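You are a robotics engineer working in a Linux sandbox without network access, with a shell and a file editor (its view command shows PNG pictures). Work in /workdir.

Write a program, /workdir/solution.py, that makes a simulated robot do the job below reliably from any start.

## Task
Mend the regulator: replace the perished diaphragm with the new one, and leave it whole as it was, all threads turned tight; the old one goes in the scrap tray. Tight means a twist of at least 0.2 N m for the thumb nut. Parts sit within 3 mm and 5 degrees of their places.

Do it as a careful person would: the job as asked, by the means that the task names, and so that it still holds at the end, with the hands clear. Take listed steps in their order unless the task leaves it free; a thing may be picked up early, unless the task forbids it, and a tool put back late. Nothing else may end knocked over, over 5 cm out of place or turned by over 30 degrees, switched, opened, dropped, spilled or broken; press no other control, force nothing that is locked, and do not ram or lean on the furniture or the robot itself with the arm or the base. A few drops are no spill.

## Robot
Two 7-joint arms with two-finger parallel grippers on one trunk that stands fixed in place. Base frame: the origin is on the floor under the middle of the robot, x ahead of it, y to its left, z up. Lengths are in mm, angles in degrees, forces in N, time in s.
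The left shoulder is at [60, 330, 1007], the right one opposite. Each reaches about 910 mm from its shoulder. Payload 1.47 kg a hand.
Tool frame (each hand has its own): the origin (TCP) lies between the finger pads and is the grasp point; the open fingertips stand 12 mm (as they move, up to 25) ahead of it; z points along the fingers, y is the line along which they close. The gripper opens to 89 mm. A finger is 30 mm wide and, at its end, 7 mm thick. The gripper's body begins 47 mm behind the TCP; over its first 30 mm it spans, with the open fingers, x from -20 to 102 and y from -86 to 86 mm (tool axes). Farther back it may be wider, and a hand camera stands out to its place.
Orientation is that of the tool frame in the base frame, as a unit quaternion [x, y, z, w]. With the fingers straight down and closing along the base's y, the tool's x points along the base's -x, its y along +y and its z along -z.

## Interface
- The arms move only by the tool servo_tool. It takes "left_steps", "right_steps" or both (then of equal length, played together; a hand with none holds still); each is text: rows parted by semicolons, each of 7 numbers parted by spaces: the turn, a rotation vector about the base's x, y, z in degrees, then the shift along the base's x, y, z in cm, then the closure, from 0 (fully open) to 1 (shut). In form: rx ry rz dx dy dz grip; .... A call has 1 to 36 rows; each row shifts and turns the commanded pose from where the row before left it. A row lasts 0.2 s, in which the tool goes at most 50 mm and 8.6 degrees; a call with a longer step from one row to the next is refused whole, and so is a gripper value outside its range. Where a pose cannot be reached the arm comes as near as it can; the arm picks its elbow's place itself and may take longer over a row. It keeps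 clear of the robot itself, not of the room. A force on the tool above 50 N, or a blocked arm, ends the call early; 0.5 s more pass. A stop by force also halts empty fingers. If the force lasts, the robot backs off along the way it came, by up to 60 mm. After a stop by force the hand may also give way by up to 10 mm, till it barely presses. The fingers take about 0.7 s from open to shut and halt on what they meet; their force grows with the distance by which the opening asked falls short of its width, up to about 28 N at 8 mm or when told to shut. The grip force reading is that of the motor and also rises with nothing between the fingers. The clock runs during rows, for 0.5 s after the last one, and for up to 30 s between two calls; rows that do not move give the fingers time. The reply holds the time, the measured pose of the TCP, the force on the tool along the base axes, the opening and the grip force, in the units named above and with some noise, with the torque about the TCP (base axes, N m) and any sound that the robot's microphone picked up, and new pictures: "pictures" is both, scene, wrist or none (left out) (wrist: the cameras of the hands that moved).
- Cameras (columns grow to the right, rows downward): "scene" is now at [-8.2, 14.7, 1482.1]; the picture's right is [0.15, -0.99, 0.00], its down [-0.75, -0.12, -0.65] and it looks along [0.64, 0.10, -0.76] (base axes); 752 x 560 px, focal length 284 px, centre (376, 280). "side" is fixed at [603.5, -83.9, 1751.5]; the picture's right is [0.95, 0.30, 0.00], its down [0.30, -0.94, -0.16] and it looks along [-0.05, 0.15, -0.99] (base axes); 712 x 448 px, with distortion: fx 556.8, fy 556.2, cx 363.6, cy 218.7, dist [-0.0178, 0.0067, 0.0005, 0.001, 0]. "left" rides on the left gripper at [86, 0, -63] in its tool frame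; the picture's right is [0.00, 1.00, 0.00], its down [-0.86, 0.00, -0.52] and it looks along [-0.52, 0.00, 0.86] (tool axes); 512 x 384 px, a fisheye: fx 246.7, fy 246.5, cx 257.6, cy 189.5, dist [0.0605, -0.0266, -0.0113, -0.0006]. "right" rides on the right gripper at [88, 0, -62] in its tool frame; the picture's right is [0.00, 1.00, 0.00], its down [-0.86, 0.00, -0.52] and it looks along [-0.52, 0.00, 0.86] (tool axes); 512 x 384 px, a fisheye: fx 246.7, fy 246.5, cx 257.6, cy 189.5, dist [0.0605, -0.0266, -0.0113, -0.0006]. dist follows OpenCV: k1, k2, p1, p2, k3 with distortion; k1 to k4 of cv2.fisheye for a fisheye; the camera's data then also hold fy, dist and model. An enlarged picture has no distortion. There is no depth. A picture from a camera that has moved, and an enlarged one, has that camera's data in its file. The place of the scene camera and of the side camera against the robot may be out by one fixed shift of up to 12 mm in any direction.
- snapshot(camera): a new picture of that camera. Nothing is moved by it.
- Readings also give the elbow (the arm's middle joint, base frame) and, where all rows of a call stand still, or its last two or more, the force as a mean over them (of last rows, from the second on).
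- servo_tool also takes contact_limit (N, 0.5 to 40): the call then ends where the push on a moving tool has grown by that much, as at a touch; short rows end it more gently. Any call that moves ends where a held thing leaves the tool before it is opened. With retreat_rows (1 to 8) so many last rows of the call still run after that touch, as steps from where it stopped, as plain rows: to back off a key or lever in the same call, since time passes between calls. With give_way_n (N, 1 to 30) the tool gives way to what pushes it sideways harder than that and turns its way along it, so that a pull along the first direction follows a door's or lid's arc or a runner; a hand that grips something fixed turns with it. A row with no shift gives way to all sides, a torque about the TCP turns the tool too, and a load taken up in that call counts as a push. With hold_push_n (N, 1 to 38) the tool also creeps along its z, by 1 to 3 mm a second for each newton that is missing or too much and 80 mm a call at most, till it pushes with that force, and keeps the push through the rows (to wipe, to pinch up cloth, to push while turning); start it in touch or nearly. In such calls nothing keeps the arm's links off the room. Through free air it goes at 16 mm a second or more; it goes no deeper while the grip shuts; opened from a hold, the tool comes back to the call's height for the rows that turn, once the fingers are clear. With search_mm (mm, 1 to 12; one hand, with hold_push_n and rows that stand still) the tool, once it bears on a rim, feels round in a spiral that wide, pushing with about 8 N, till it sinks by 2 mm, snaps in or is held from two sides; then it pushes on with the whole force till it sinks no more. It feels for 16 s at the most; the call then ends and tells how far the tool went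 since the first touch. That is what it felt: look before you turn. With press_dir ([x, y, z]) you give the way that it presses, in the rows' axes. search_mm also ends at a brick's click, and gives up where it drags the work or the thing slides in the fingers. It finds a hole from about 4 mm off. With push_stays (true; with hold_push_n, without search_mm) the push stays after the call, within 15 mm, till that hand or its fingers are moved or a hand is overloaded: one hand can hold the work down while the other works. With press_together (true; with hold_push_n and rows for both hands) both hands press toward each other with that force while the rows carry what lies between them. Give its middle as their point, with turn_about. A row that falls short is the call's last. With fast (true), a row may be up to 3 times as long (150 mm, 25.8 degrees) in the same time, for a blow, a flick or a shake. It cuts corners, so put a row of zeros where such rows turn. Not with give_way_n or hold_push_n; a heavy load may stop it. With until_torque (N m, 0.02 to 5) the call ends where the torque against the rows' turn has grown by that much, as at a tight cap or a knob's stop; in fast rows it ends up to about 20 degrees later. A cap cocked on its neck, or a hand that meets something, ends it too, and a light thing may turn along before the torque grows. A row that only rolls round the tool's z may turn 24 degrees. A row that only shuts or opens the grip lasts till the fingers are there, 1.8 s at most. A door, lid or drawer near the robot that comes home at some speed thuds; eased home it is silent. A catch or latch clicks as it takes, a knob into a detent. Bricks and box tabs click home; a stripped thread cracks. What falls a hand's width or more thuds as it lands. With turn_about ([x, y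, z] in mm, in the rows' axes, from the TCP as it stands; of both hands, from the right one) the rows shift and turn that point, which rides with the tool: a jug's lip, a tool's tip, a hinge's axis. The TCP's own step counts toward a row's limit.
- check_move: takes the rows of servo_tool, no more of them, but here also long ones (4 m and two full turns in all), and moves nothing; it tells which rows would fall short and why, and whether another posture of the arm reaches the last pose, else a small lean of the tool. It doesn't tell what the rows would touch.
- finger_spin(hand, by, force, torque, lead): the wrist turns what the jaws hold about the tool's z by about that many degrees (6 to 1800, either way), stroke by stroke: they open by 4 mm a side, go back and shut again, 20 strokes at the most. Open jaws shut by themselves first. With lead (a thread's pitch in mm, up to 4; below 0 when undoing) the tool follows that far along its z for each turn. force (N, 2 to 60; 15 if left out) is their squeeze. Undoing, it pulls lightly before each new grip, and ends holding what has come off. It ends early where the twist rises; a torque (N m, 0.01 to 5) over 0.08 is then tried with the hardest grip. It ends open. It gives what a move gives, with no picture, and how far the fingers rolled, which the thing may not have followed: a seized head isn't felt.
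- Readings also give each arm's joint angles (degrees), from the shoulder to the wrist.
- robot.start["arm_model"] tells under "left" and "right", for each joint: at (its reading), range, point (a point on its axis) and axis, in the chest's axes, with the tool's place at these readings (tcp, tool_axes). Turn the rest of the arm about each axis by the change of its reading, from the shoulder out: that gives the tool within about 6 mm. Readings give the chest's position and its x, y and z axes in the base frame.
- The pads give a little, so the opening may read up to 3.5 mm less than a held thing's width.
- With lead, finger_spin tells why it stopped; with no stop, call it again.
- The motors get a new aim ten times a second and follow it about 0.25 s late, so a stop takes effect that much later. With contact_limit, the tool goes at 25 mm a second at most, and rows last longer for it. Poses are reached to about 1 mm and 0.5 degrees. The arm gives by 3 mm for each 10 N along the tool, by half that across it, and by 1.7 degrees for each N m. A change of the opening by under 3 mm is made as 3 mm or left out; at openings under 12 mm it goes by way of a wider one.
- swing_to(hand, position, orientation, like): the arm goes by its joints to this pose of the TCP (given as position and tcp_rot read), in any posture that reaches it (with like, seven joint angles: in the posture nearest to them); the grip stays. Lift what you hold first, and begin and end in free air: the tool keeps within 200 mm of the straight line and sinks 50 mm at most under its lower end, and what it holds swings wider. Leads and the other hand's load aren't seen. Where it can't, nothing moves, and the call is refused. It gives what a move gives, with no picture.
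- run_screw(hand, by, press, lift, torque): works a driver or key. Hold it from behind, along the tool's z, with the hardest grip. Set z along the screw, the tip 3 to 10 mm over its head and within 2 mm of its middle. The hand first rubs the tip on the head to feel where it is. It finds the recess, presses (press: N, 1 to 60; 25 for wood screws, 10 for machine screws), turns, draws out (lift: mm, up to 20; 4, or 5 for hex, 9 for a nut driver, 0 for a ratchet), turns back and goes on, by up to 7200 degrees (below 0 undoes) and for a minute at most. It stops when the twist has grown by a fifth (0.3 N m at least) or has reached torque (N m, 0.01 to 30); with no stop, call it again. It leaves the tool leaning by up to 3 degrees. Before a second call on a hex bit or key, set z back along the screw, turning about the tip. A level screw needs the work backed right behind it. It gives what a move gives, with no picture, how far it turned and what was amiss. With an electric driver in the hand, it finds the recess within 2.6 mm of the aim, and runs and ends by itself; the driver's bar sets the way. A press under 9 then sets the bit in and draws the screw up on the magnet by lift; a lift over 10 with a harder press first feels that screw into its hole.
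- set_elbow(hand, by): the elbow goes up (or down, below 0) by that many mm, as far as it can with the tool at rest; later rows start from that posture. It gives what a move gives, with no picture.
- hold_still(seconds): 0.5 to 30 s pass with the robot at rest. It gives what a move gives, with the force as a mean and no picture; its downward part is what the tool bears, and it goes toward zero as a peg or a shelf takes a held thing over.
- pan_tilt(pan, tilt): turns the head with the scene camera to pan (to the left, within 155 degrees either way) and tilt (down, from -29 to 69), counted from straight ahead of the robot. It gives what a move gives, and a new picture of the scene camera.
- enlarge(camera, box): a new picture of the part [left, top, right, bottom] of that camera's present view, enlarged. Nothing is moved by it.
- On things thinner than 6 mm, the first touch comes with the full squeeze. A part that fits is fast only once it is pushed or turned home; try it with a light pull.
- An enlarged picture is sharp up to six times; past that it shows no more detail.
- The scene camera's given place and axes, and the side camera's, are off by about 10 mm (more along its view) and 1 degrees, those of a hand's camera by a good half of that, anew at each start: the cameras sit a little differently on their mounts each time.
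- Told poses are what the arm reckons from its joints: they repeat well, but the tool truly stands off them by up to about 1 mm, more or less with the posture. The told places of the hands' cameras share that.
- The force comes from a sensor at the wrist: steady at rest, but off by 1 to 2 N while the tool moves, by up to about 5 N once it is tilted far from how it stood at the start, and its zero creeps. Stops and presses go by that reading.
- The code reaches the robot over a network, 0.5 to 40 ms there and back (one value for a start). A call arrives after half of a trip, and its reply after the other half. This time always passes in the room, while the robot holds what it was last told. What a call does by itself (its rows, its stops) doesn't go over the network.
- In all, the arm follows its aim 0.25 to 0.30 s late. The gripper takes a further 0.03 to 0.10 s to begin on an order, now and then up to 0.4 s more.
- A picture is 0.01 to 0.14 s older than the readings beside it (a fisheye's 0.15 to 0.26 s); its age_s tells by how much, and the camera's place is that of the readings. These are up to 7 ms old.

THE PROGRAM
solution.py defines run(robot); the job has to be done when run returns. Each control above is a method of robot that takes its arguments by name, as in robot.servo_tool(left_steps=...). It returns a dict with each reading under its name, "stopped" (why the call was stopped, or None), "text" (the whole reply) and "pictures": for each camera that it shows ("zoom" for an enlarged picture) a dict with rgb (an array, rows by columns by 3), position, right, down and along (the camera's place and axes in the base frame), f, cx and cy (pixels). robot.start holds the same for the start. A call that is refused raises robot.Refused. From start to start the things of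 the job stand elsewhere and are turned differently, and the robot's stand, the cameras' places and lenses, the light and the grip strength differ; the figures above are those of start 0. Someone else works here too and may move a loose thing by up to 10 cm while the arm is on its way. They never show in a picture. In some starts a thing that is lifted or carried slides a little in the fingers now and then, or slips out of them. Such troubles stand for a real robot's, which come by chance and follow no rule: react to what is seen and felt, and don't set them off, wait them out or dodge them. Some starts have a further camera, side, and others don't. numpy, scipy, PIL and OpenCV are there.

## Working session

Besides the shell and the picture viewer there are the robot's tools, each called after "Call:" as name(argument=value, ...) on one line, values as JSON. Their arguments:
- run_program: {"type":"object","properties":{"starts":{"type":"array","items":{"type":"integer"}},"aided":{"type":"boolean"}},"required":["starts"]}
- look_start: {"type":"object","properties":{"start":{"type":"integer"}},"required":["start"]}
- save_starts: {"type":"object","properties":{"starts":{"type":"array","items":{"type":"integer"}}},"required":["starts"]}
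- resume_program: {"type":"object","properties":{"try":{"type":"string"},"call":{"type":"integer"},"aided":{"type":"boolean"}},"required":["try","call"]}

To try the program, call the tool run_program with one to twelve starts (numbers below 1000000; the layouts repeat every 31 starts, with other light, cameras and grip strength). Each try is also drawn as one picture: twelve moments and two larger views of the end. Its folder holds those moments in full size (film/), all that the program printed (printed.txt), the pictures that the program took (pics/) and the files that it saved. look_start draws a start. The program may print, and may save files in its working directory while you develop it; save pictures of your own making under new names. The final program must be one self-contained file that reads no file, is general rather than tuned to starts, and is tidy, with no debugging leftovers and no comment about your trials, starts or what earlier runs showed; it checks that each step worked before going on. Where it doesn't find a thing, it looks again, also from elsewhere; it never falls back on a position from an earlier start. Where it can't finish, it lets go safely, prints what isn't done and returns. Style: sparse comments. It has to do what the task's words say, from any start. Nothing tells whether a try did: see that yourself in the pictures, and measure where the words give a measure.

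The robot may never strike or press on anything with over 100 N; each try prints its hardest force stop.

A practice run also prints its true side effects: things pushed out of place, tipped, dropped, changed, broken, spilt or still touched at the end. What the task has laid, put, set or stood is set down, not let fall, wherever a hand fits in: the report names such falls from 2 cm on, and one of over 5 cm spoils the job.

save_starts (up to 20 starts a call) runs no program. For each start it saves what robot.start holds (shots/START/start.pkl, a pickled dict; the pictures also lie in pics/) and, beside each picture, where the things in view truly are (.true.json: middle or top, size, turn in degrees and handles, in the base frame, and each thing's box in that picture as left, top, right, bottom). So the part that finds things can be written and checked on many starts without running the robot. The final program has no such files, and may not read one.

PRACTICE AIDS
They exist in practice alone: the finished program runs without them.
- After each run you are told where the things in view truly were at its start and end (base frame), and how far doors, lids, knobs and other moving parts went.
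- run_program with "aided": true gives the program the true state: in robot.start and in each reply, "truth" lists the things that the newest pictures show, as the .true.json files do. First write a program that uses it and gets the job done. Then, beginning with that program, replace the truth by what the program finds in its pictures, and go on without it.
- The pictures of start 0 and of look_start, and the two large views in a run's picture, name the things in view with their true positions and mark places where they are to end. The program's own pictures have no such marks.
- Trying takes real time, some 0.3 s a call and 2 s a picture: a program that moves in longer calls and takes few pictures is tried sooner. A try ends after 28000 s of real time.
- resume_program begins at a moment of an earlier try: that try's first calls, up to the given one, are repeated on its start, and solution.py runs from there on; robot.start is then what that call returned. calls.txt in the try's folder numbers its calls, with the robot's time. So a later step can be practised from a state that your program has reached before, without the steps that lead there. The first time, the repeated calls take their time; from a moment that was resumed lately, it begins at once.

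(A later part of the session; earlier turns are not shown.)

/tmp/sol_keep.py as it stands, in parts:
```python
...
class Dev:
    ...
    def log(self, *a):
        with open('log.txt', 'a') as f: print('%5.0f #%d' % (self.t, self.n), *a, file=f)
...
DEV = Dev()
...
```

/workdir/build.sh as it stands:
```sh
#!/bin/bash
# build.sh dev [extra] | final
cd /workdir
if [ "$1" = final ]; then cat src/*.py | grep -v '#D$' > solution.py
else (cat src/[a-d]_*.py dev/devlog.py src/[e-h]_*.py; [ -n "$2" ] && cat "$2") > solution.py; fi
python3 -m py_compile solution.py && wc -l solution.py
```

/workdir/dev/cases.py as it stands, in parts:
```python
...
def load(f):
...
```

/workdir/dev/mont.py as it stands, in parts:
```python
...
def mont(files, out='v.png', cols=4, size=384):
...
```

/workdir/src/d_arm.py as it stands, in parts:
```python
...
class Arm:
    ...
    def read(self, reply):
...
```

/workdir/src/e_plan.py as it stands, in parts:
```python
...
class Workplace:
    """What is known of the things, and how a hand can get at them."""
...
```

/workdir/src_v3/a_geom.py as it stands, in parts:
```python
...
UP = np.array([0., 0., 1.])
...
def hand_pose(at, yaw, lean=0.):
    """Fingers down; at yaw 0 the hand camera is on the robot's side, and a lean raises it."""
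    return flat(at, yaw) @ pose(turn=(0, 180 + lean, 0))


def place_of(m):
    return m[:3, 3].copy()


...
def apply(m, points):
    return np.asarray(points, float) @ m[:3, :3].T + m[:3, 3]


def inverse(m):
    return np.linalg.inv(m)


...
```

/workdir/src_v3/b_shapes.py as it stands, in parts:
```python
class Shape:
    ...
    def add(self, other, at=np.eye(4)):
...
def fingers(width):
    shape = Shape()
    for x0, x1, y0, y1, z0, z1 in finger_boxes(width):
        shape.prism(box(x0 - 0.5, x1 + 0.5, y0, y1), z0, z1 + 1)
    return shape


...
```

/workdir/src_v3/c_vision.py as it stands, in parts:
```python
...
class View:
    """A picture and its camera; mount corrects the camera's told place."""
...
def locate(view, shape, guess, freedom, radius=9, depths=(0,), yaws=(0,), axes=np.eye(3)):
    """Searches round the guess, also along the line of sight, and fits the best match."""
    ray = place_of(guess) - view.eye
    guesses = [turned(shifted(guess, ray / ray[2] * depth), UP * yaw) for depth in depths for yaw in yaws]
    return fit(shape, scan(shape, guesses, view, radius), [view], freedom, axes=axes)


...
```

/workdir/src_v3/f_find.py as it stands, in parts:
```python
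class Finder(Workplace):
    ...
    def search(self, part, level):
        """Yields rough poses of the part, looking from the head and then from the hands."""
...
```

```bash
cd /workdir && for s in 3 4 7 8; do echo "--- $s"; grep -A200 "fitting the first nut" runs/021_start$s/log.txt | grep -v "reply\|pick\|in hand" | awk '!/stroke/ || /stroke (1|2|22|23|24) /' | cut -c1-175; done
```

```text
--- 3
  486 #217 == fitting the first nut
  489 #219   see thumb nut [546.4  69.6 739.1] y90.3 t0.0 1.0 1.0 | err [ 0.4  0.6 -0.9] true yaw -53.0 tilt 0
  503 #228 lower thumb nut [-0.2 -0.2  5.7] [655.1  73.6 840.7] y90.3 t0.2 w25.6 f[-0.7, -0.3, 0.3] tq[0.02, -0.08, -0.01]
  510 #230     stroke 1 [655.   74.1 840.5] y44.8 t0.2 w24.8 f[-2.9, 0.5, 5.6] tq[0.1, 0.02, 0.02]
  515 #231     stroke 2 [654.9  74.1 840.3] y44.8 t0.0 w26.0 f[-3.0, 1.3, 5.5] tq[0.1, 0.0, 0.03]
  603 #251     stroke 22 [654.9  74.5 835.1] y45.4 t0.2 w26.0 f[-1.0, -0.6, 0.1] tq[0.1, -0.07, -0.02]
  607 #252     stroke 23 [654.6  74.1 835.4] y45.4 t0.1 w24.8 f[-0.1, 0.2, -0.1] tq[0.08, -0.02, -0.02]
  611 #253     stroke 24 [654.8  74.6 834.8] y102.6 t0.3 w24.4 f[1.5, 0.2, 0.2] tq[0.06, -0.01, -0.09]
  611 #253 run down after 24 [654.8  74.6 834.8] y102.6 t0.3 w24.4 f[1.5, 0.2, 0.2] tq[0.06, -0.01, -0.09]
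  618 #255 tight 0.33 [654.9  74.2 834.8] y89.0 t0.2 w24.8 f[0.4, -0.2, 0.5] tq[0.07, 0.1, -0.07] stopped in row 10 (left hand): the torque grew by 
  620 #258   see thumb nut [655.4  73.9 807. ] y90.3 t0.0 0.96 1.0 | err [ 0.4 -0.1 -1. ] true yaw -89.0 tilt 0
  620 #258 == fitting the second nut
  630 #264   see thumb nut [551.4 -14.5 738.8] y90.3 t0.0 1.0 1.0 | err [ 1.4 -0.5 -1.2] true yaw -68.0 tilt 0
  647 #276 lower thumb nut [-0.2 -0.   5.5] [656.  -13.8 840.4] y-89.7 t0.5 w24.8 f[0.4, 0.0, 0.6] tq[-0.03, 0.06, 0.03]
  654 #278     stroke 1 [656.4 -14.9 840.9] y-135.1 t0.2 w26.0 f[-2.6, -2.6, 5.7] tq[-0.09, 0.08, 0.03]
  659 #279     stroke 2 [656.5 -14.8 840.1] y-135.1 t0.2 w24.8 f[1.6, 0.1, 4.5] tq[-0.02, 0.1, 0.04]
  747 #299     stroke 22 [655.9 -15.4 836.3] y-135.2 t0.4 w24.8 f[0.7, 0.8, 2.8] tq[-0.11, 0.08, 0.01]
  751 #300     stroke 23 [656.1 -15.2 835.7] y-135.1 t0.2 w26.0 f[-0.3, 0.5, 3.1] tq[-0.1, 0.03, 0.02]
  754 #301     stroke 24 [655.7 -15.  835.2] y-66.7 t0.3 w24.4 f[-0.3, 0.7, 0.5] tq[-0.09, 0.02, -0.14]
  754 #301 run down after 24 [655.7 -15.  835.2] y-66.7 t0.3 w24.4 f[-0.3, 0.7, 0.5] tq[-0.09, 0.02, -0.14]
  759 #303 tight 0.33 [655.8 -15.4 834.7] y-76.7 t0.3 w24.8 f[0.0, 0.6, 0.2] tq[-0.1, -0.02, -0.04] stopped in row 5 (right hand): the torque grew by 
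  762 #306   see thumb nut [656.6 -14.7 806.8] y90.3 t0.0 0.97 1.0 | err [ 1.6 -0.7 -1.2] true yaw -74.0 tilt 0
  762 #306 == checking that the second nut is tight
  771 #311 tight 0.33 [656.  -15.6 834.5] y-77.5 t0.0 w24.8 f[0.2, 0.7, 0.3] tq[-0.12, 0.01, -0.05] stopped in row 6 (right hand): the torque grew by 
  774 #314   see thumb nut [656.7 -14.6 806.8] y90.3 t0.0 0.97 1.0 | err [ 1.7 -0.6 -1.2] true yaw -75.0 tilt 0
  774 #314 == checking that the first nut is tight
  792 #322 tight 0.33 [654.4  73.7 834.8] y55.3 t0.1 w24.8 f[1.3, -2.5, 0.2] tq[0.04, -0.12, 0.11] 
  798 #324 tight 0.33 [655.1  75.3 835. ] y86.9 t0.2 w24.8 f[0.7, 0.3, 0.4] tq[0.13, -0.03, -0.04] stopped in row 11 (left hand): the torque grew by 
  801 #327   see thumb nut [655.4  74.  806.8] y90.3 t0.0 0.96 1.0 | err [ 0.4 -0.  -1.2] true yaw -90.0 tilt 0
  807 #330 end; max left elbow y 377.0
--- 4
  469 #214 == fitting the first nut
  479 #220   see thumb nut [546.3  25.1 739.3] y90.2 t0.0 1.0 1.0 | err [ 0.3  0.1 -0.7] true yaw -52.0 tilt 0
  493 #230 lower thumb nut [-0.3 -0.2  6.2] [654.8  23.2 841.1] y90.3 t0.1 w25.5 f[-0.7, 0.0, -0.2] tq[0.04, -0.07, -0.01]
  500 #232     stroke 1 [654.3  23.2 841. ] y44.6 t0.1 w24.9 f[-4.7, 2.8, 5.5] tq[-0.01, 0.02, 0.01]
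  506 #233     stroke 2 [654.8  24.  840.2] y44.7 t0.3 w26.1 f[-2.6, 1.5, 4.4] tq[0.06, 0.03, 0.0]
  594 #253     stroke 22 [654.5  23.7 835.3] y45.0 t0.1 w26.1 f[-0.6, -0.2, -0.3] tq[0.03, -0.08, -0.05]
  598 #254     stroke 23 [654.4  23.6 835.4] y44.9 t0.3 w24.9 f[-0.7, 0.1, 1.9] tq[0.0, -0.07, 0.02]
  602 #255     stroke 24 [654.5  23.7 834.7] y96.5 t0.4 w24.4 f[1.1, 0.0, -0.2] tq[-0.03, -0.03, -0.2]
  602 #255 run down after 24 [654.5  23.7 834.7] y96.5 t0.4 w24.4 f[1.1, 0.0, -0.2] tq[-0.03, -0.03, -0.2]
  607 #257 tight 0.33 [654.7  24.3 834.7] y90.8 t0.1 w24.9 f[-0.5, -0.1, -0.2] tq[0.01, -0.09, -0.14] stopped in row 10 (left hand): the torque grew by 
  610 #260   see thumb nut [655.   23.8 806.9] y90.2 t0.0 1.0 1.0 | err [ 0.  -0.2 -1.1] true yaw -88.0 tilt 0
  610 #260 == fitting the second nut
  620 #266   see thumb nut [ 661.8 -184.8  739.4] y90.2 t0.0 0.99 1.0 | err [ 0.8  0.2 -0.6] true yaw -51.0 tilt 0
  636 #278 lower thumb nut [ 0.  -0.3  6.2] [654.9 -64.  841.6] y-89.8 t0.1 w24.9 f[0.1, 0.0, 0.3] tq[-0.07, 0.1, 0.01]
  643 #280     stroke 1 [655.2 -63.7 840.5] y-135.0 t0.1 w26.1 f[1.7, 0.4, 2.7] tq[-0.06, 0.15, 0.03]
  648 #281     stroke 2 [654.5 -64.3 841. ] y-134.5 t0.3 w24.9 f[-2.8, -3.0, 5.7] tq[-0.07, 0.11, 0.01]
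  735 #301     stroke 22 [654.9 -64.2 835.7] y-134.5 t0.3 w24.9 f[0.6, 0.2, 0.3] tq[-0.04, 0.09, -0.03]
  739 #302     stroke 23 [654.8 -64.3 835.4] y-134.8 t0.3 w26.1 f[-0.7, -1.7, 0.6] tq[-0.08, 0.04, -0.04]
  742 #303     stroke 24 [654.7 -64.3 834.7] y-66.6 t0.3 w24.9 f[0.1, 0.6, 0.2] tq[-0.11, 0.02, -0.14]
  742 #303 run down after 24 [654.7 -64.3 834.7] y-66.6 t0.3 w24.9 f[0.1, 0.6, 0.2] tq[-0.11, 0.02, -0.14]
  747 #305 tight 0.33 [654.8 -64.5 834.7] y-75.8 t0.2 w24.9 f[-1.6, -0.4, 0.2] tq[-0.08, 0.01, -0.09] stopped in row 5 (right hand): the torque grew by 
  750 #308   see thumb nut [655.7 -64.1 807. ] y90.2 t0.0 0.99 1.0 | err [ 0.7 -0.1 -1. ] true yaw -74.0 tilt 0
  750 #308 == checking that the second nut is tight
  759 #313 tight 0.33 [654.7 -64.3 834.9] y-77.2 t0.0 w24.9 f[0.0, 0.5, 0.1] tq[-0.07, 0.09, -0.13] stopped in row 6 (right hand): the torque grew by 
  762 #316   see thumb nut [655.5 -64.2 807. ] y90.2 t0.0 0.99 1.0 | err [ 0.5 -0.2 -1. ] true yaw -76.0 tilt 0
  762 #316 == checking that the first nut is tight
  778 #324 tight 0.33 [654.6  23.7 834.5] y86.5 t0.1 w24.9 f[0.0, 0.7, -0.1] tq[0.0, -0.08, -0.09] stopped in row 11 (left hand): the torque grew by 
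  781 #327   see thumb nut [654.8  24.  806.9] y90.2 t0.0 1.0 1.0 | err [-0.2 -0.  -1.1] true yaw -91.0 tilt 0
  787 #330 end; max left elbow y 377.1
--- 7
  480 #218 == fitting the first nut
  490 #224   see thumb nut [552.3  25.  738.7] y90.1 t0.0 1.0 1.0 | err [ 1.3 -0.  -1.3] true yaw -37.0 tilt 0
  503 #233 lower thumb nut [ 0.3 -0.4  6.2] [655.   24.1 840.6] y90.2 t0.0 w25.0 f[0.2, 0.5, 0.1] tq[-0.1, 0.02, 0.02]
  512 #235     stroke 1 [654.6  23.5 840.3] y44.8 t0.3 w26.1 f[-1.0, -0.4, 4.3] tq[0.0, 0.09, 0.03]
  516 #236     stroke 2 [655.1  23.8 839.5] y44.8 t0.3 w25.0 f[-1.9, 1.1, 4.5] tq[-0.03, 0.11, 0.03]
  605 #256     stroke 22 [654.7  23.3 835. ] y45.0 t0.3 w25.0 f[-0.3, -0.4, 2.3] tq[-0.12, -0.01, 0.04]
  610 #257     stroke 23 [654.8  23.8 834. ] y45.2 t0.3 w26.1 f[0.3, 0.2, -0.3] tq[-0.05, 0.04, -0.01]
  613 #258     stroke 24 [655.2  23.1 834.9] y114.4 t0.2 w25.0 f[0.4, 0.2, 0.1] tq[-0.08, 0.03, -0.12]
  613 #258 run down after 24 [655.2  23.1 834.9] y114.4 t0.2 w25.0 f[0.4, 0.2, 0.1] tq[-0.08, 0.03, -0.12]
  617 #260 tight 0.33 [655.1  23.2 834.5] y104.3 t0.1 w25.0 f[-0.4, 1.5, 0.9] tq[-0.05, 0.09, -0.08] stopped in row 5 (left hand): the torque grew by t
  620 #263   see thumb nut [655.9  23.9 806.4] y90.1 t0.0 0.99 1.0 | err [ 0.9 -0.1 -1.6] true yaw -74.0 tilt 0
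  620 #263 == fitting the second nut
  631 #269   see thumb nut [ 585.6 -180.3  738.5] y90.1 t0.0 1.0 1.0 | err [-1.4 -0.3 -1.5] true yaw -52.0 tilt 0
  648 #281 lower thumb nut [ 0.3 -0.5  7.5] [655.2 -63.7 841.7] y-89.8 t0.5 w25.0 f[-0.9, -1.2, -0.3] tq[0.05, -0.08, 0.01]
  655 #283     stroke 1 [654.8 -64.1 840.9] y-135.3 t0.3 w26.1 f[-2.9, -1.3, 4.8] tq[0.0, -0.01, 0.02]
  660 #284     stroke 2 [654.9 -64.1 840.8] y-135.2 t0.4 w25.0 f[-2.5, -1.2, 4.8] tq[0.02, -0.02, 0.02]
  748 #304     stroke 22 [655.  -64.1 835.9] y-135.2 t0.3 w25.0 f[-1.4, -0.5, 2.7] tq[0.06, -0.1, -0.02]
  752 #305     stroke 23 [654.8 -64.3 835.1] y-135.0 t0.1 w26.1 f[-0.9, -0.5, 0.3] tq[0.09, -0.15, -0.03]
  755 #306     stroke 24 [654.8 -64.2 834.7] y-66.0 t0.1 w25.0 f[-1.1, 1.0, 0.1] tq[0.0, -0.16, -0.14]
  755 #306 run down after 24 [654.8 -64.2 834.7] y-66.0 t0.1 w25.0 f[-1.1, 1.0, 0.1] tq[0.0, -0.16, -0.14]
  760 #308 tight 0.33 [654.8 -64.3 834.8] y-75.6 t0.2 w25.0 f[-0.5, 1.0, 1.2] tq[0.13, -0.14, -0.07] stopped in row 5 (right hand): the torque grew by 
  763 #311   see thumb nut [653.7 -64.  806.2] y90.1 t0.0 0.97 1.0 | err [-1.3 -0.  -1.8] true yaw -74.0 tilt 0
  763 #311 == checking that the second nut is tight
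  772 #316 tight 0.33 [654.7 -64.1 834. ] y-76.0 t0.1 w25.0 f[-1.2, -0.2, 0.1] tq[0.03, -0.15, -0.1] stopped in row 5 (right hand): the torque grew by 
  775 #319   see thumb nut [653.8 -64.  806.3] y90.1 t0.0 0.97 1.0 | err [-1.2  0.  -1.7] true yaw -74.0 tilt 0
  775 #319 == checking that the first nut is tight
  790 #327 tight 0.33 [654.6  24.6 834.5] y103.1 t0.0 w25.0 f[-0.7, 0.8, 0.5] tq[-0.01, 0.04, -0.11] stopped in row 5 (left hand): the torque grew by t
  793 #330   see thumb nut [656.   24.1 806. ] y90.1 t0.0 0.99 1.0 | err [ 1.   0.1 -2. ] true yaw -76.0 tilt 0
  799 #333 end; max left elbow y 376.1
--- 8
  467 #214 == fitting the first nut
  478 #220   see thumb nut [548.8  26.  739.9] y89.5 t0.0 1.0 1.0 | err [-0.2  1.  -0.1] true yaw -37.0 tilt 0
  493 #231 lower thumb nut [-0.4 -0.6  5.6] [654.9  24.4 841.7] y89.7 t0.4 w24.7 f[-0.5, 0.0, 0.0] tq[-0.02, -0.05, 0.0]
  502 #233     stroke 1 [654.7  23.1 842.4] y44.4 t0.4 w25.8 f[-5.4, 1.9, 5.3] tq[0.08, 0.04, 0.01]
  506 #234     stroke 2 [654.9  23.5 841.3] y44.0 t0.1 w24.7 f[-1.4, 1.0, 3.0] tq[0.03, 0.02, 0.02]
  593 #254     stroke 22 [654.8  23.1 836.8] y44.5 t0.2 w24.7 f[-0.9, 0.0, 2.2] tq[0.05, -0.08, -0.03]
  598 #255     stroke 23 [655.4  23.4 836. ] y44.3 t0.3 w25.8 f[-0.4, 0.0, -0.4] tq[0.04, -0.09, -0.01]
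  601 #256     stroke 24 [655.1  23.4 836.4] y115.8 t0.1 w24.7 f[0.1, -0.1, -0.1] tq[0.02, -0.04, -0.14]
  601 #256 run down after 24 [655.1  23.4 836.4] y115.8 t0.1 w24.7 f[0.1, -0.1, -0.1] tq[0.02, -0.04, -0.14]
  605 #258 tight 0.33 [655.1  23.4 836.3] y103.4 t0.2 w24.7 f[-0.7, 0.3, -0.1] tq[0.04, -0.11, -0.14] stopped in row 5 (left hand): the torque grew by t
  608 #261   see thumb nut [654.4  24.3 807.7] y89.5 t0.0 1.0 1.0 | err [-0.6  0.3 -0.3] true yaw -75.0 tilt 0
  608 #261 == fitting the second nut
  618 #267   see thumb nut [ 553.6 -160.5  740.1] y89.5 t0.0 0.96 1.0 | err [-0.4  0.5  0.1] true yaw -51.0 tilt 0
  631 #276 lower thumb nut [-0.  -0.2  5.8] [654.8 -64.1 841.9] y-90.6 t0.1 w24.7 f[-0.1, 0.0, 0.4] tq[-0.07, 0.01, 0.02]
  638 #278     stroke 1 [654.8 -63.3 841.2] y-135.4 t0.3 w25.8 f[-1.9, -0.7, 3.7] tq[-0.02, 0.0, 0.05]
  643 #279     stroke 2 [654.9 -63.2 841.3] y-135.5 t0.4 w24.7 f[-2.7, -1.6, 5.1] tq[-0.02, 0.04, 0.05]
  731 #299     stroke 22 [654.7 -63.6 835.9] y-135.4 t0.2 w24.7 f[-0.1, -0.8, 0.4] tq[-0.09, -0.05, 0.02]
  736 #300     stroke 23 [655.  -63.5 836.5] y-135.3 t0.3 w25.8 f[-0.9, -0.1, 2.6] tq[-0.07, -0.05, 0.01]
  739 #301     stroke 24 [654.5 -63.  835.9] y-67.6 t0.0 w24.3 f[-0.4, -0.4, 0.2] tq[-0.03, -0.05, -0.13]
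  739 #301 run down after 24 [654.5 -63.  835.9] y-67.6 t0.0 w24.3 f[-0.4, -0.4, 0.2] tq[-0.03, -0.05, -0.13]
  744 #303 tight 0.33 [654.7 -63.3 836. ] y-76.0 t0.0 w24.7 f[-0.6, 0.2, -0.1] tq[-0.05, -0.06, -0.11] stopped in row 5 (right hand): the torque grew by 
  746 #306   see thumb nut [653.7 -63.8 807.7] y89.5 t0.0 0.99 1.0 | err [-1.3  0.2 -0.3] true yaw -75.0 tilt 0
  746 #306 == checking that the second nut is tight
  755 #311 tight 0.33 [654.7 -63.  835.8] y-78.6 t0.2 w24.7 f[-0.4, -0.2, -0.1] tq[0.01, 0.0, -0.15] stopped in row 6 (right hand): the torque grew by 
  758 #314   see thumb nut [653.5 -63.8 807.7] y89.5 t0.0 0.99 1.0 | err [-1.5  0.2 -0.3] true yaw -77.0 tilt 0
  758 #314 == checking that the first nut is tight
  773 #322 tight 0.33 [655.   23.4 835.9] y103.2 t0.2 w24.7 f[-1.2, 0.1, 0.1] tq[0.03, -0.11, -0.12] stopped in row 5 (left hand): the torque grew by t
  776 #325   see thumb nut [654.6  24.6 807.9] y89.5 t0.0 1.0 1.0 | err [-0.4  0.6 -0.1] true yaw -75.0 tilt 0
  782 #328 end; max left elbow y 376.2
```

```bash
cd /workdir && sed -n 222,228p runs/021_start9/calls.txt | cut -c1-700; ls runs/021_start9/pics | head -80 | tr '\n' ' '; cat dev/cases.py; cat dev/mont.py
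```

```text
222 475.7 s servo_tool
223 494.1 s servo_tool
224 495.4 s servo_tool
225 497.4 s servo_tool
226 498.8 s servo_tool
227 499.9 s swing_to
228 503.1 s servo_tool
000_left.json 000_left.png 000_right.json 000_right.png 000_scene.json 000_scene.png 000_side.json 000_side.png 003_scene.json 003_scene.png 004_zoom.json 004_zoom.png 007_zoom.json 007_zoom.png 010_zoom.json 010_zoom.png 012_zoom.json 012_zoom.png 015_zoom.json 015_zoom.png 017_zoom.json 017_zoom.png 029_zoom.json 029_zoom.png 032_zoom.json 032_zoom.png 034_zoom.json 034_zoom.png 037_zoom.json 037_zoom.png 039_zoom.json 039_zoom.png 042_zoom.json 042_zoom.png 047_scene.json 047_scene.png 048_zoom.json 048_zoom.png 052_left.json 052_left.png 054_zoom.json 054_zoom.png 057_zoom.json 057_zoom.png 062_scene.json 062_scene.png 063_zoom.json 063_zoom.png 067_zoom.json 067_zoom.png 069_zoom.json 069_zoom.png 072_right.json 072_right.png 074_zoom.json 074_zoom.png 078_zoom.json 078_zoom.png 123_zoom.json 123_zoom.png 126_right.json 126_right.png 128_zoom.json 128_zoom.png 132_zoom.json 132_zoom.png 173_zoom.json 173_zoom.png 176_right.json 176_right.png 178_zoom.json 178_zoom.png 189_zoom.json 189_zoom.png 192_right.json 192_right.png 194_zoom.json 194_zoom.png 205_zoom.json 205_zoom.png import glob, pickle, sys, os
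import numpy as np, cv2
G={'__name__':'sol'}
exec(open('/workdir/solution.py').read(), G); globals().update(G)
DEV.log=lambda *a: None
def load(f):
    c=pickle.load(open(f,'rb'))
    job=Finder.__new__(Finder); Workplace.__init__(job)
    job.seat=c['seat']
    for p,(at,astray) in zip(job.things,c['things']): p.at,p.astray=at,astray
    part=job.things[c['part']]
    views=[]
    for meta,pic in c['views']:
        v=View({**pic,'rgb':cv2.imdecode(pic['rgb'],1)},meta['mount']); v.fingers.add(fingers(meta['width']),meta['tool'])
        v.meta=meta; views.append(job.masked(v,part))
    key={'old diaphragm':'perished'}.get(part.name,part.name.split()[0])
    ts=[]
    for v in views:
        t=v.meta['truth']; t=t['things'] if isinstance(t,dict) else t
        ts+=[x for x in t if key in x['name'] and 'centre' in x]
    return job,part,c['rough'],views,ts
def nearest(ts,p):
    return min(ts,key=lambda t:np.linalg.norm(np.array(t['centre'])-p)) if ts else None
if __name__=='sol':
  pass
import sys, cv2, numpy as np, glob, os
def mont(files, out='v.png', cols=4, size=384):
    ims=[]
    for f in files:
        im=cv2.imread(f) if isinstance(f,str) else f
        s=size/max(im.shape[:2]); im=cv2.resize(im,None,fx=s,fy=s,interpolation=cv2.INTER_AREA)
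        t=np.zeros((size,size,3),np.uint8); t[:im.shape[0],:im.shape[1]]=im[:size,:size]
        if isinstance(f,str): cv2.putText(t,os.path.basename(f)[:-4],(3,14),0,.5,(0,0,255),1)
        ims.append(t)
    while len(ims)%cols: ims.append(np.zeros_like(ims[0]))
    cv2.imwrite(out,np.vstack([np.hstack(ims[i:i+cols]) for i in range(0,len(ims),cols)]))
if __name__=='__main__':
    run=sorted(glob.glob('runs/%s*'%sys.argv[1]),key=len)[0]; cols=int(sys.argv[2]); size=int(sys.argv[3])
    fs=[]
    for n in sys.argv[4:]: fs+=sorted(glob.glob('%s/pics/%s*.png'%(run,n)))
    mont(fs,cols=cols,size=size)
```

```bash
cd /workdir && cat > solution.py <<'EOF'
def run(robot):
    def show(r):
        print(r['right_position'], r['right_force'], r['right_width'], r['stopped'], '|', [l for l in r['text'].split('\n') if not l.startswith(('left_', 'right_', 'time', 'chest', 'head'))])
    show(robot.start)
    show(robot.servo_tool(right_steps='0 0 0 0 0 0 0.47'))
    show(robot.servo_tool(right_steps='0 0 0 0 0 0 0.47; 0 0 0 0 0 0 0.47'))
    show(robot.servo_tool(right_steps='; '.join(['0 0 0 0 0 0.84 0.47'] * 5 + ['0 0 0 0 0 0 0.47'] * 2)))
    show(robot.servo_tool(right_steps='0 0 0 0 0 0 0.47; 0 0 0 0 0 0 0.47'))
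EOF
```

```text
(no output)
```

Call:
resume_program(try="021_start9", call=223)

```text
start 9: the program ran to its end; ended at 499 s after 4 calls; force stops 0; side effects: none; picture: runs/022_start9/film.png
truly, at the start (base frame, mm): new diaphragm middle [641.0, -302.0, 751.0], turned 60.0 degrees; regulator cover middle [655.0, -120.0, 814.0], turned -90.0 degrees; thumb nut middle [655.0, -76.0, 816.0], turned -90.0 degrees; thumb nut middle [655.0, -164.0, 816.0], turned -90.0 degrees; scrap top [655.0, 150.0, 744.0], turned -90.0 degrees
truly, at the end (base frame, mm): new diaphragm middle [656.0, -120.0, 806.0], turned 60.0 degrees; regulator cover middle [654.0, -119.0, 814.0], turned -89.0 degrees; thumb nut middle [550.0, -74.0, 748.0], turned -37.0 degrees; thumb nut middle [550.0, -254.0, 748.0], turned -52.0 degrees; perished diaphragm middle [656.0, 149.0, 755.0], turned -87.0 degrees; scrap top [655.0, 150.0, 744.0], turned -90.0 degrees; scrap tray middle [655.0, 150.0, 754.0], turned -90.0 degrees; regulator leaflet middle [858.0, 117.0, 873.0], turned -93.0 degrees; milk bar leaflet middle [896.0, -335.0, 873.0], turned 90.0 degrees
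[654.5, -118.2, 834.7] [5.7, -5.7, 5.5] 34.4 None | ["right joints allow a turn about the tool's z of: [270.0, -130.0]", 'the right tool went since the first touch: [-1.7, 0.9, -0.8]']
[654.4, -118.4, 834.6] [0.4, -0.5, 0.9] 47.6 None | ["right joints allow a turn about the tool's z of: [270.0, -120.0]"]
[654.5, -118.3, 834.8] [0.4, -0.5, 0.8] 47.6 None | ["right joints allow a turn about the tool's z of: [270.0, -120.0]"]
[650.0, -112.3, 872.7] [0.4, -0.5, 0.8] 47.6 None | ["right joints allow a turn about the tool's z of: [260.0, -120.0]"]
[650.0, -112.3, 872.6] [0.3, -0.5, 0.8] 47.6 None | ["right joints allow a turn about the tool's z of: [260.0, -120.0]"]
```

```bash
cd /workdir && cat > solution.py <<'EOF'
def run(robot):
    def show(r):
        print(r['time'], r['right_position'], r['right_force'], r['right_width'], r['right_joint angles'], r['stopped'], '|', [l for l in r['text'].split('\n') if not l.startswith(('left', 'right', 'time', 'chest', 'head'))])
        return r
    r = show(robot.start)
    show(robot.swing_to(hand='right', position=r['right_position'], orientation=r['right_tcp_rot'], like=r['right_joint angles']))
    show(robot.servo_tool(right_steps='0 0 0 0 0 0.02 1; 0 0 0 0 0 0 1; 0 0 0 0 0 0 1'))
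    show(robot.servo_tool(right_steps='0 0 0 0 0 0 0.47'))
    show(robot.servo_tool(right_steps='; '.join(['0 0 0 0 0 0.84 0.47'] * 5 + ['0 0 0 0 0 0 0.47'] * 2)))
EOF
```

```text
(no output)
```

Call:
resume_program(try="021_start9", call=223)

```text
start 9: the program ran to its end; ended at 499 s after 4 calls; force stops 0; side effects: none; picture: runs/023_start9/film.png
truly, at the start (base frame, mm): new diaphragm middle [641.0, -302.0, 751.0], turned 60.0 degrees; regulator cover middle [655.0, -120.0, 814.0], turned -90.0 degrees; thumb nut middle [655.0, -76.0, 816.0], turned -90.0 degrees; thumb nut middle [655.0, -164.0, 816.0], turned -90.0 degrees; scrap top [655.0, 150.0, 744.0], turned -90.0 degrees
truly, at the end (base frame, mm): new diaphragm middle [656.0, -120.0, 806.0], turned 60.0 degrees; regulator cover middle [654.0, -119.0, 814.0], turned -89.0 degrees; thumb nut middle [550.0, -74.0, 748.0], turned -37.0 degrees; thumb nut middle [550.0, -254.0, 748.0], turned -52.0 degrees; perished diaphragm middle [656.0, 149.0, 755.0], turned -87.0 degrees; scrap top [655.0, 150.0, 744.0], turned -90.0 degrees; scrap tray middle [655.0, 150.0, 754.0], turned -90.0 degrees; regulator leaflet middle [858.0, 117.0, 873.0], turned -93.0 degrees; milk bar leaflet middle [896.0, -335.0, 873.0], turned 90.0 degrees
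494.1 [654.5, -118.2, 834.7] [5.7, -5.7, 5.5] 34.4 [14.3, 39.1, 7.4, 84.0, -6.6, 57.1, -64.9] None | ['the right tool went since the first touch: [-1.7, 0.9, -0.8]']
494.8 [654.5, -118.3, 834.7] [1.1, -0.5, 1.8] 34.4 [14.3, 39.1, 7.5, 84.0, -6.6, 57.2, -64.9] None | []
496.0 [654.5, -118.2, 834.7] [1.0, -0.7, 1.2] 34.4 [14.3, 39.1, 7.5, 84.0, -6.6, 57.2, -64.9] None | []
496.9 [654.5, -118.3, 834.7] [0.4, -0.7, 0.8] 47.6 [14.3, 39.1, 7.5, 84.0, -6.6, 57.2, -64.9] None | []
498.9 [654.7, -118.5, 876.8] [0.4, -0.6, 0.8] 47.6 [14.0, 36.3, 7.9, 81.4, -6.2, 62.5, -65.3] None | []
```

```bash
cd /workdir && ./build.sh dev && cat > dev/ih.py <<'EOF'
import glob, pickle, sys, os, json, re
import numpy as np, cv2
G={'__name__':'sol'}
exec(open('/workdir/solution.py').read(), G); globals().update(G)
DEV.log=lambda *a: None
def views(run, name):
    metas=pickle.load(open(run+'/pics.pkl','rb'))
    js={}
    for f in glob.glob(run+'/pics/*.json'):
        if 'true' in f: continue
        j=json.load(open(f)); js[f]=j
    for line in open(run+'/log.txt'):
        if 'in hand '+name not in line: continue
        n=int(re.search(r'#(\d+)',line).group(1)); m=metas[n]
        f=[f for f,j in js.items() if np.allclose(j['position'],m['key'][0],atol=.06) and abs(j['f']-m['key'][1])<.1 and abs(j['cx']-m['key'][2])<.1][0]
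        pic={**js[f],'rgb':cv2.imread(f[:-5]+'.png')[...,::-1].copy()}
        v=View(pic,m['mount']); v.fingers.add(fingers(m['width']),m['tool']); v.meta=m; v.file=f[:-5]+'.png'
        yield v
def truth(v,key,p):
    t=v.meta['truth']; t=t['things'] if isinstance(t,dict) else t
    return min([np.array(x['centre']) for x in t if key in x['name'] and 'centre' in x],key=lambda c:np.linalg.norm(c-p))
if __name__=='__main__':
    W=Workplace(); part=W.new; files=[]
    for run in sorted(glob.glob('runs/02[01]_*')):
        for v in views(run,'new diaphragm'):
            tool=v.meta['tool']; guess=tool@hand_pose(UP*part.hold,0); out=[]
            files.append(v.file)
            for freedom in ((3,1,1.5,.5,2,0),(3,2,.3,.3,.3,0),(3,2,0,0,0,0)):
                fits=[locate(v,s,guess,freedom,8,(0,),(0,),tool[:3,:3]) for s in part.squeezed]
                k=int(np.argmax([s for _,s in fits])); at,s=fits[k]
                out.append('%s k%d s%.2f'%(place_of(inverse(tool)@at).round(1),k,s))
            c=truth(v,'new',place_of(at))
            print(run[5:], *out, 'true', (apply(inverse(tool),c)+[0,0,11]).round(1), sep=' | ')
    sys.path.insert(0,'dev'); import mont; mont.mont(files[:12],cols=4,size=400)
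EOF
python3 dev/ih.py
```

```text
1528 solution.py
```

View /workdir/v.png

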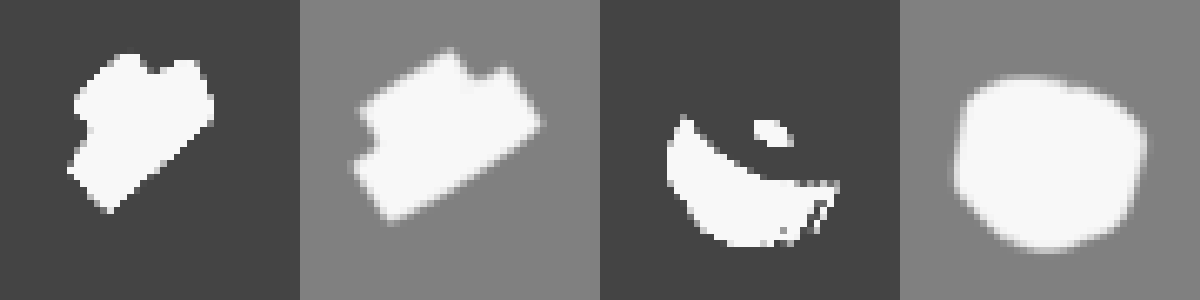

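```bash
cd /workdir && sed -i "s/^G={'__name__':'sol'}/G={'__name__':__name__}/" dev/ih.py && python3 dev/ih.py
```

```text
020_start10 | [-0.6 -0.4 33.8] k2 s0.84 | [-0.6 -0.4 33.9] k2 s0.86 | [-0.6 -0.3 34. ] k2 s0.87 | true | [ 0.7  0.4 34.1]
020_start15 | [ 1.  -1.  33.4] k1 s0.87 | [-0.3 -1.  34.2] k2 s0.87 | [-0.2 -1.  34. ] k2 s0.88 | true | [-0.8 -0.4 33.6]
020_start2 | [ 1.  -1.  32.9] k1 s0.89 | [-0.3 -0.9 34.1] k2 s0.87 | [-0.2 -0.9 34. ] k2 s0.87 | true | [-0.3 -0.3 33.5]
020_start6 | [ 0.3 -0.8 33.5] k1 s0.87 | [-0.8 -0.8 34.2] k2 s0.87 | [-0.6 -0.8 34. ] k2 s0.85 | true | [-1.9  0.1 33.9]
021_start1 | [ 0.7  0.6 37.5] k2 s0.92 | [ 3.2  0.4 34.5] k1 s0.73 | [ 4.4  0.4 34. ] k0 s0.64 | true | [ 1.5  0.3 37.4]
021_start2 | [-0.9 -0.2 34.4] k2 s0.92 | [-0.6 -0.3 34.1] k2 s0.92 | [-0.5 -0.3 34. ] k2 s0.92 | true | [-1.2  0.2 33.2]
021_start3 | [ 1.8  0.4 33. ] k1 s0.90 | [ 0.   0.5 34. ] k2 s0.88 | [ 0.1  0.5 34. ] k2 s0.88 | true | [-0.1 -1.5 32.8]
021_start4 | [-0.2  0.8 33.9] k2 s0.89 | [-0.2  0.8 34. ] k2 s0.89 | [-0.2  0.8 34. ] k2 s0.89 | true | [-0.   0.4 32.5]
021_start5 | [-1.4 -0.4 34.5] k2 s0.90 | [-0.9 -0.4 34.2] k2 s0.87 | [-0.8 -0.3 34. ] k2 s0.84 | true | [-1.7 -0.1 34.7]
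021_start7 | [ 1.4 -1.1 32.4] k1 s0.79 | [-0.4 -1.  34. ] k2 s0.76 | [-0.4 -1.  34. ] k2 s0.76 | true | [-0.6  0.  32.7]
021_start8 | [ 1.6 -1.2 33.2] k1 s0.79 | [ 0.3 -1.3 34.1] k2 s0.78 | [ 0.4 -1.2 34. ] k2 s0.76 | true | [ 0.1 -0.2 33.9]
021_start9 | [ 0.6 -1.3 33.3] k1 s0.86 | [-0.5 -1.2 34.1] k2 s0.84 | [-0.4 -1.2 34. ] k2 s0.82 | true | [-0.9  0.2 33.8]
```

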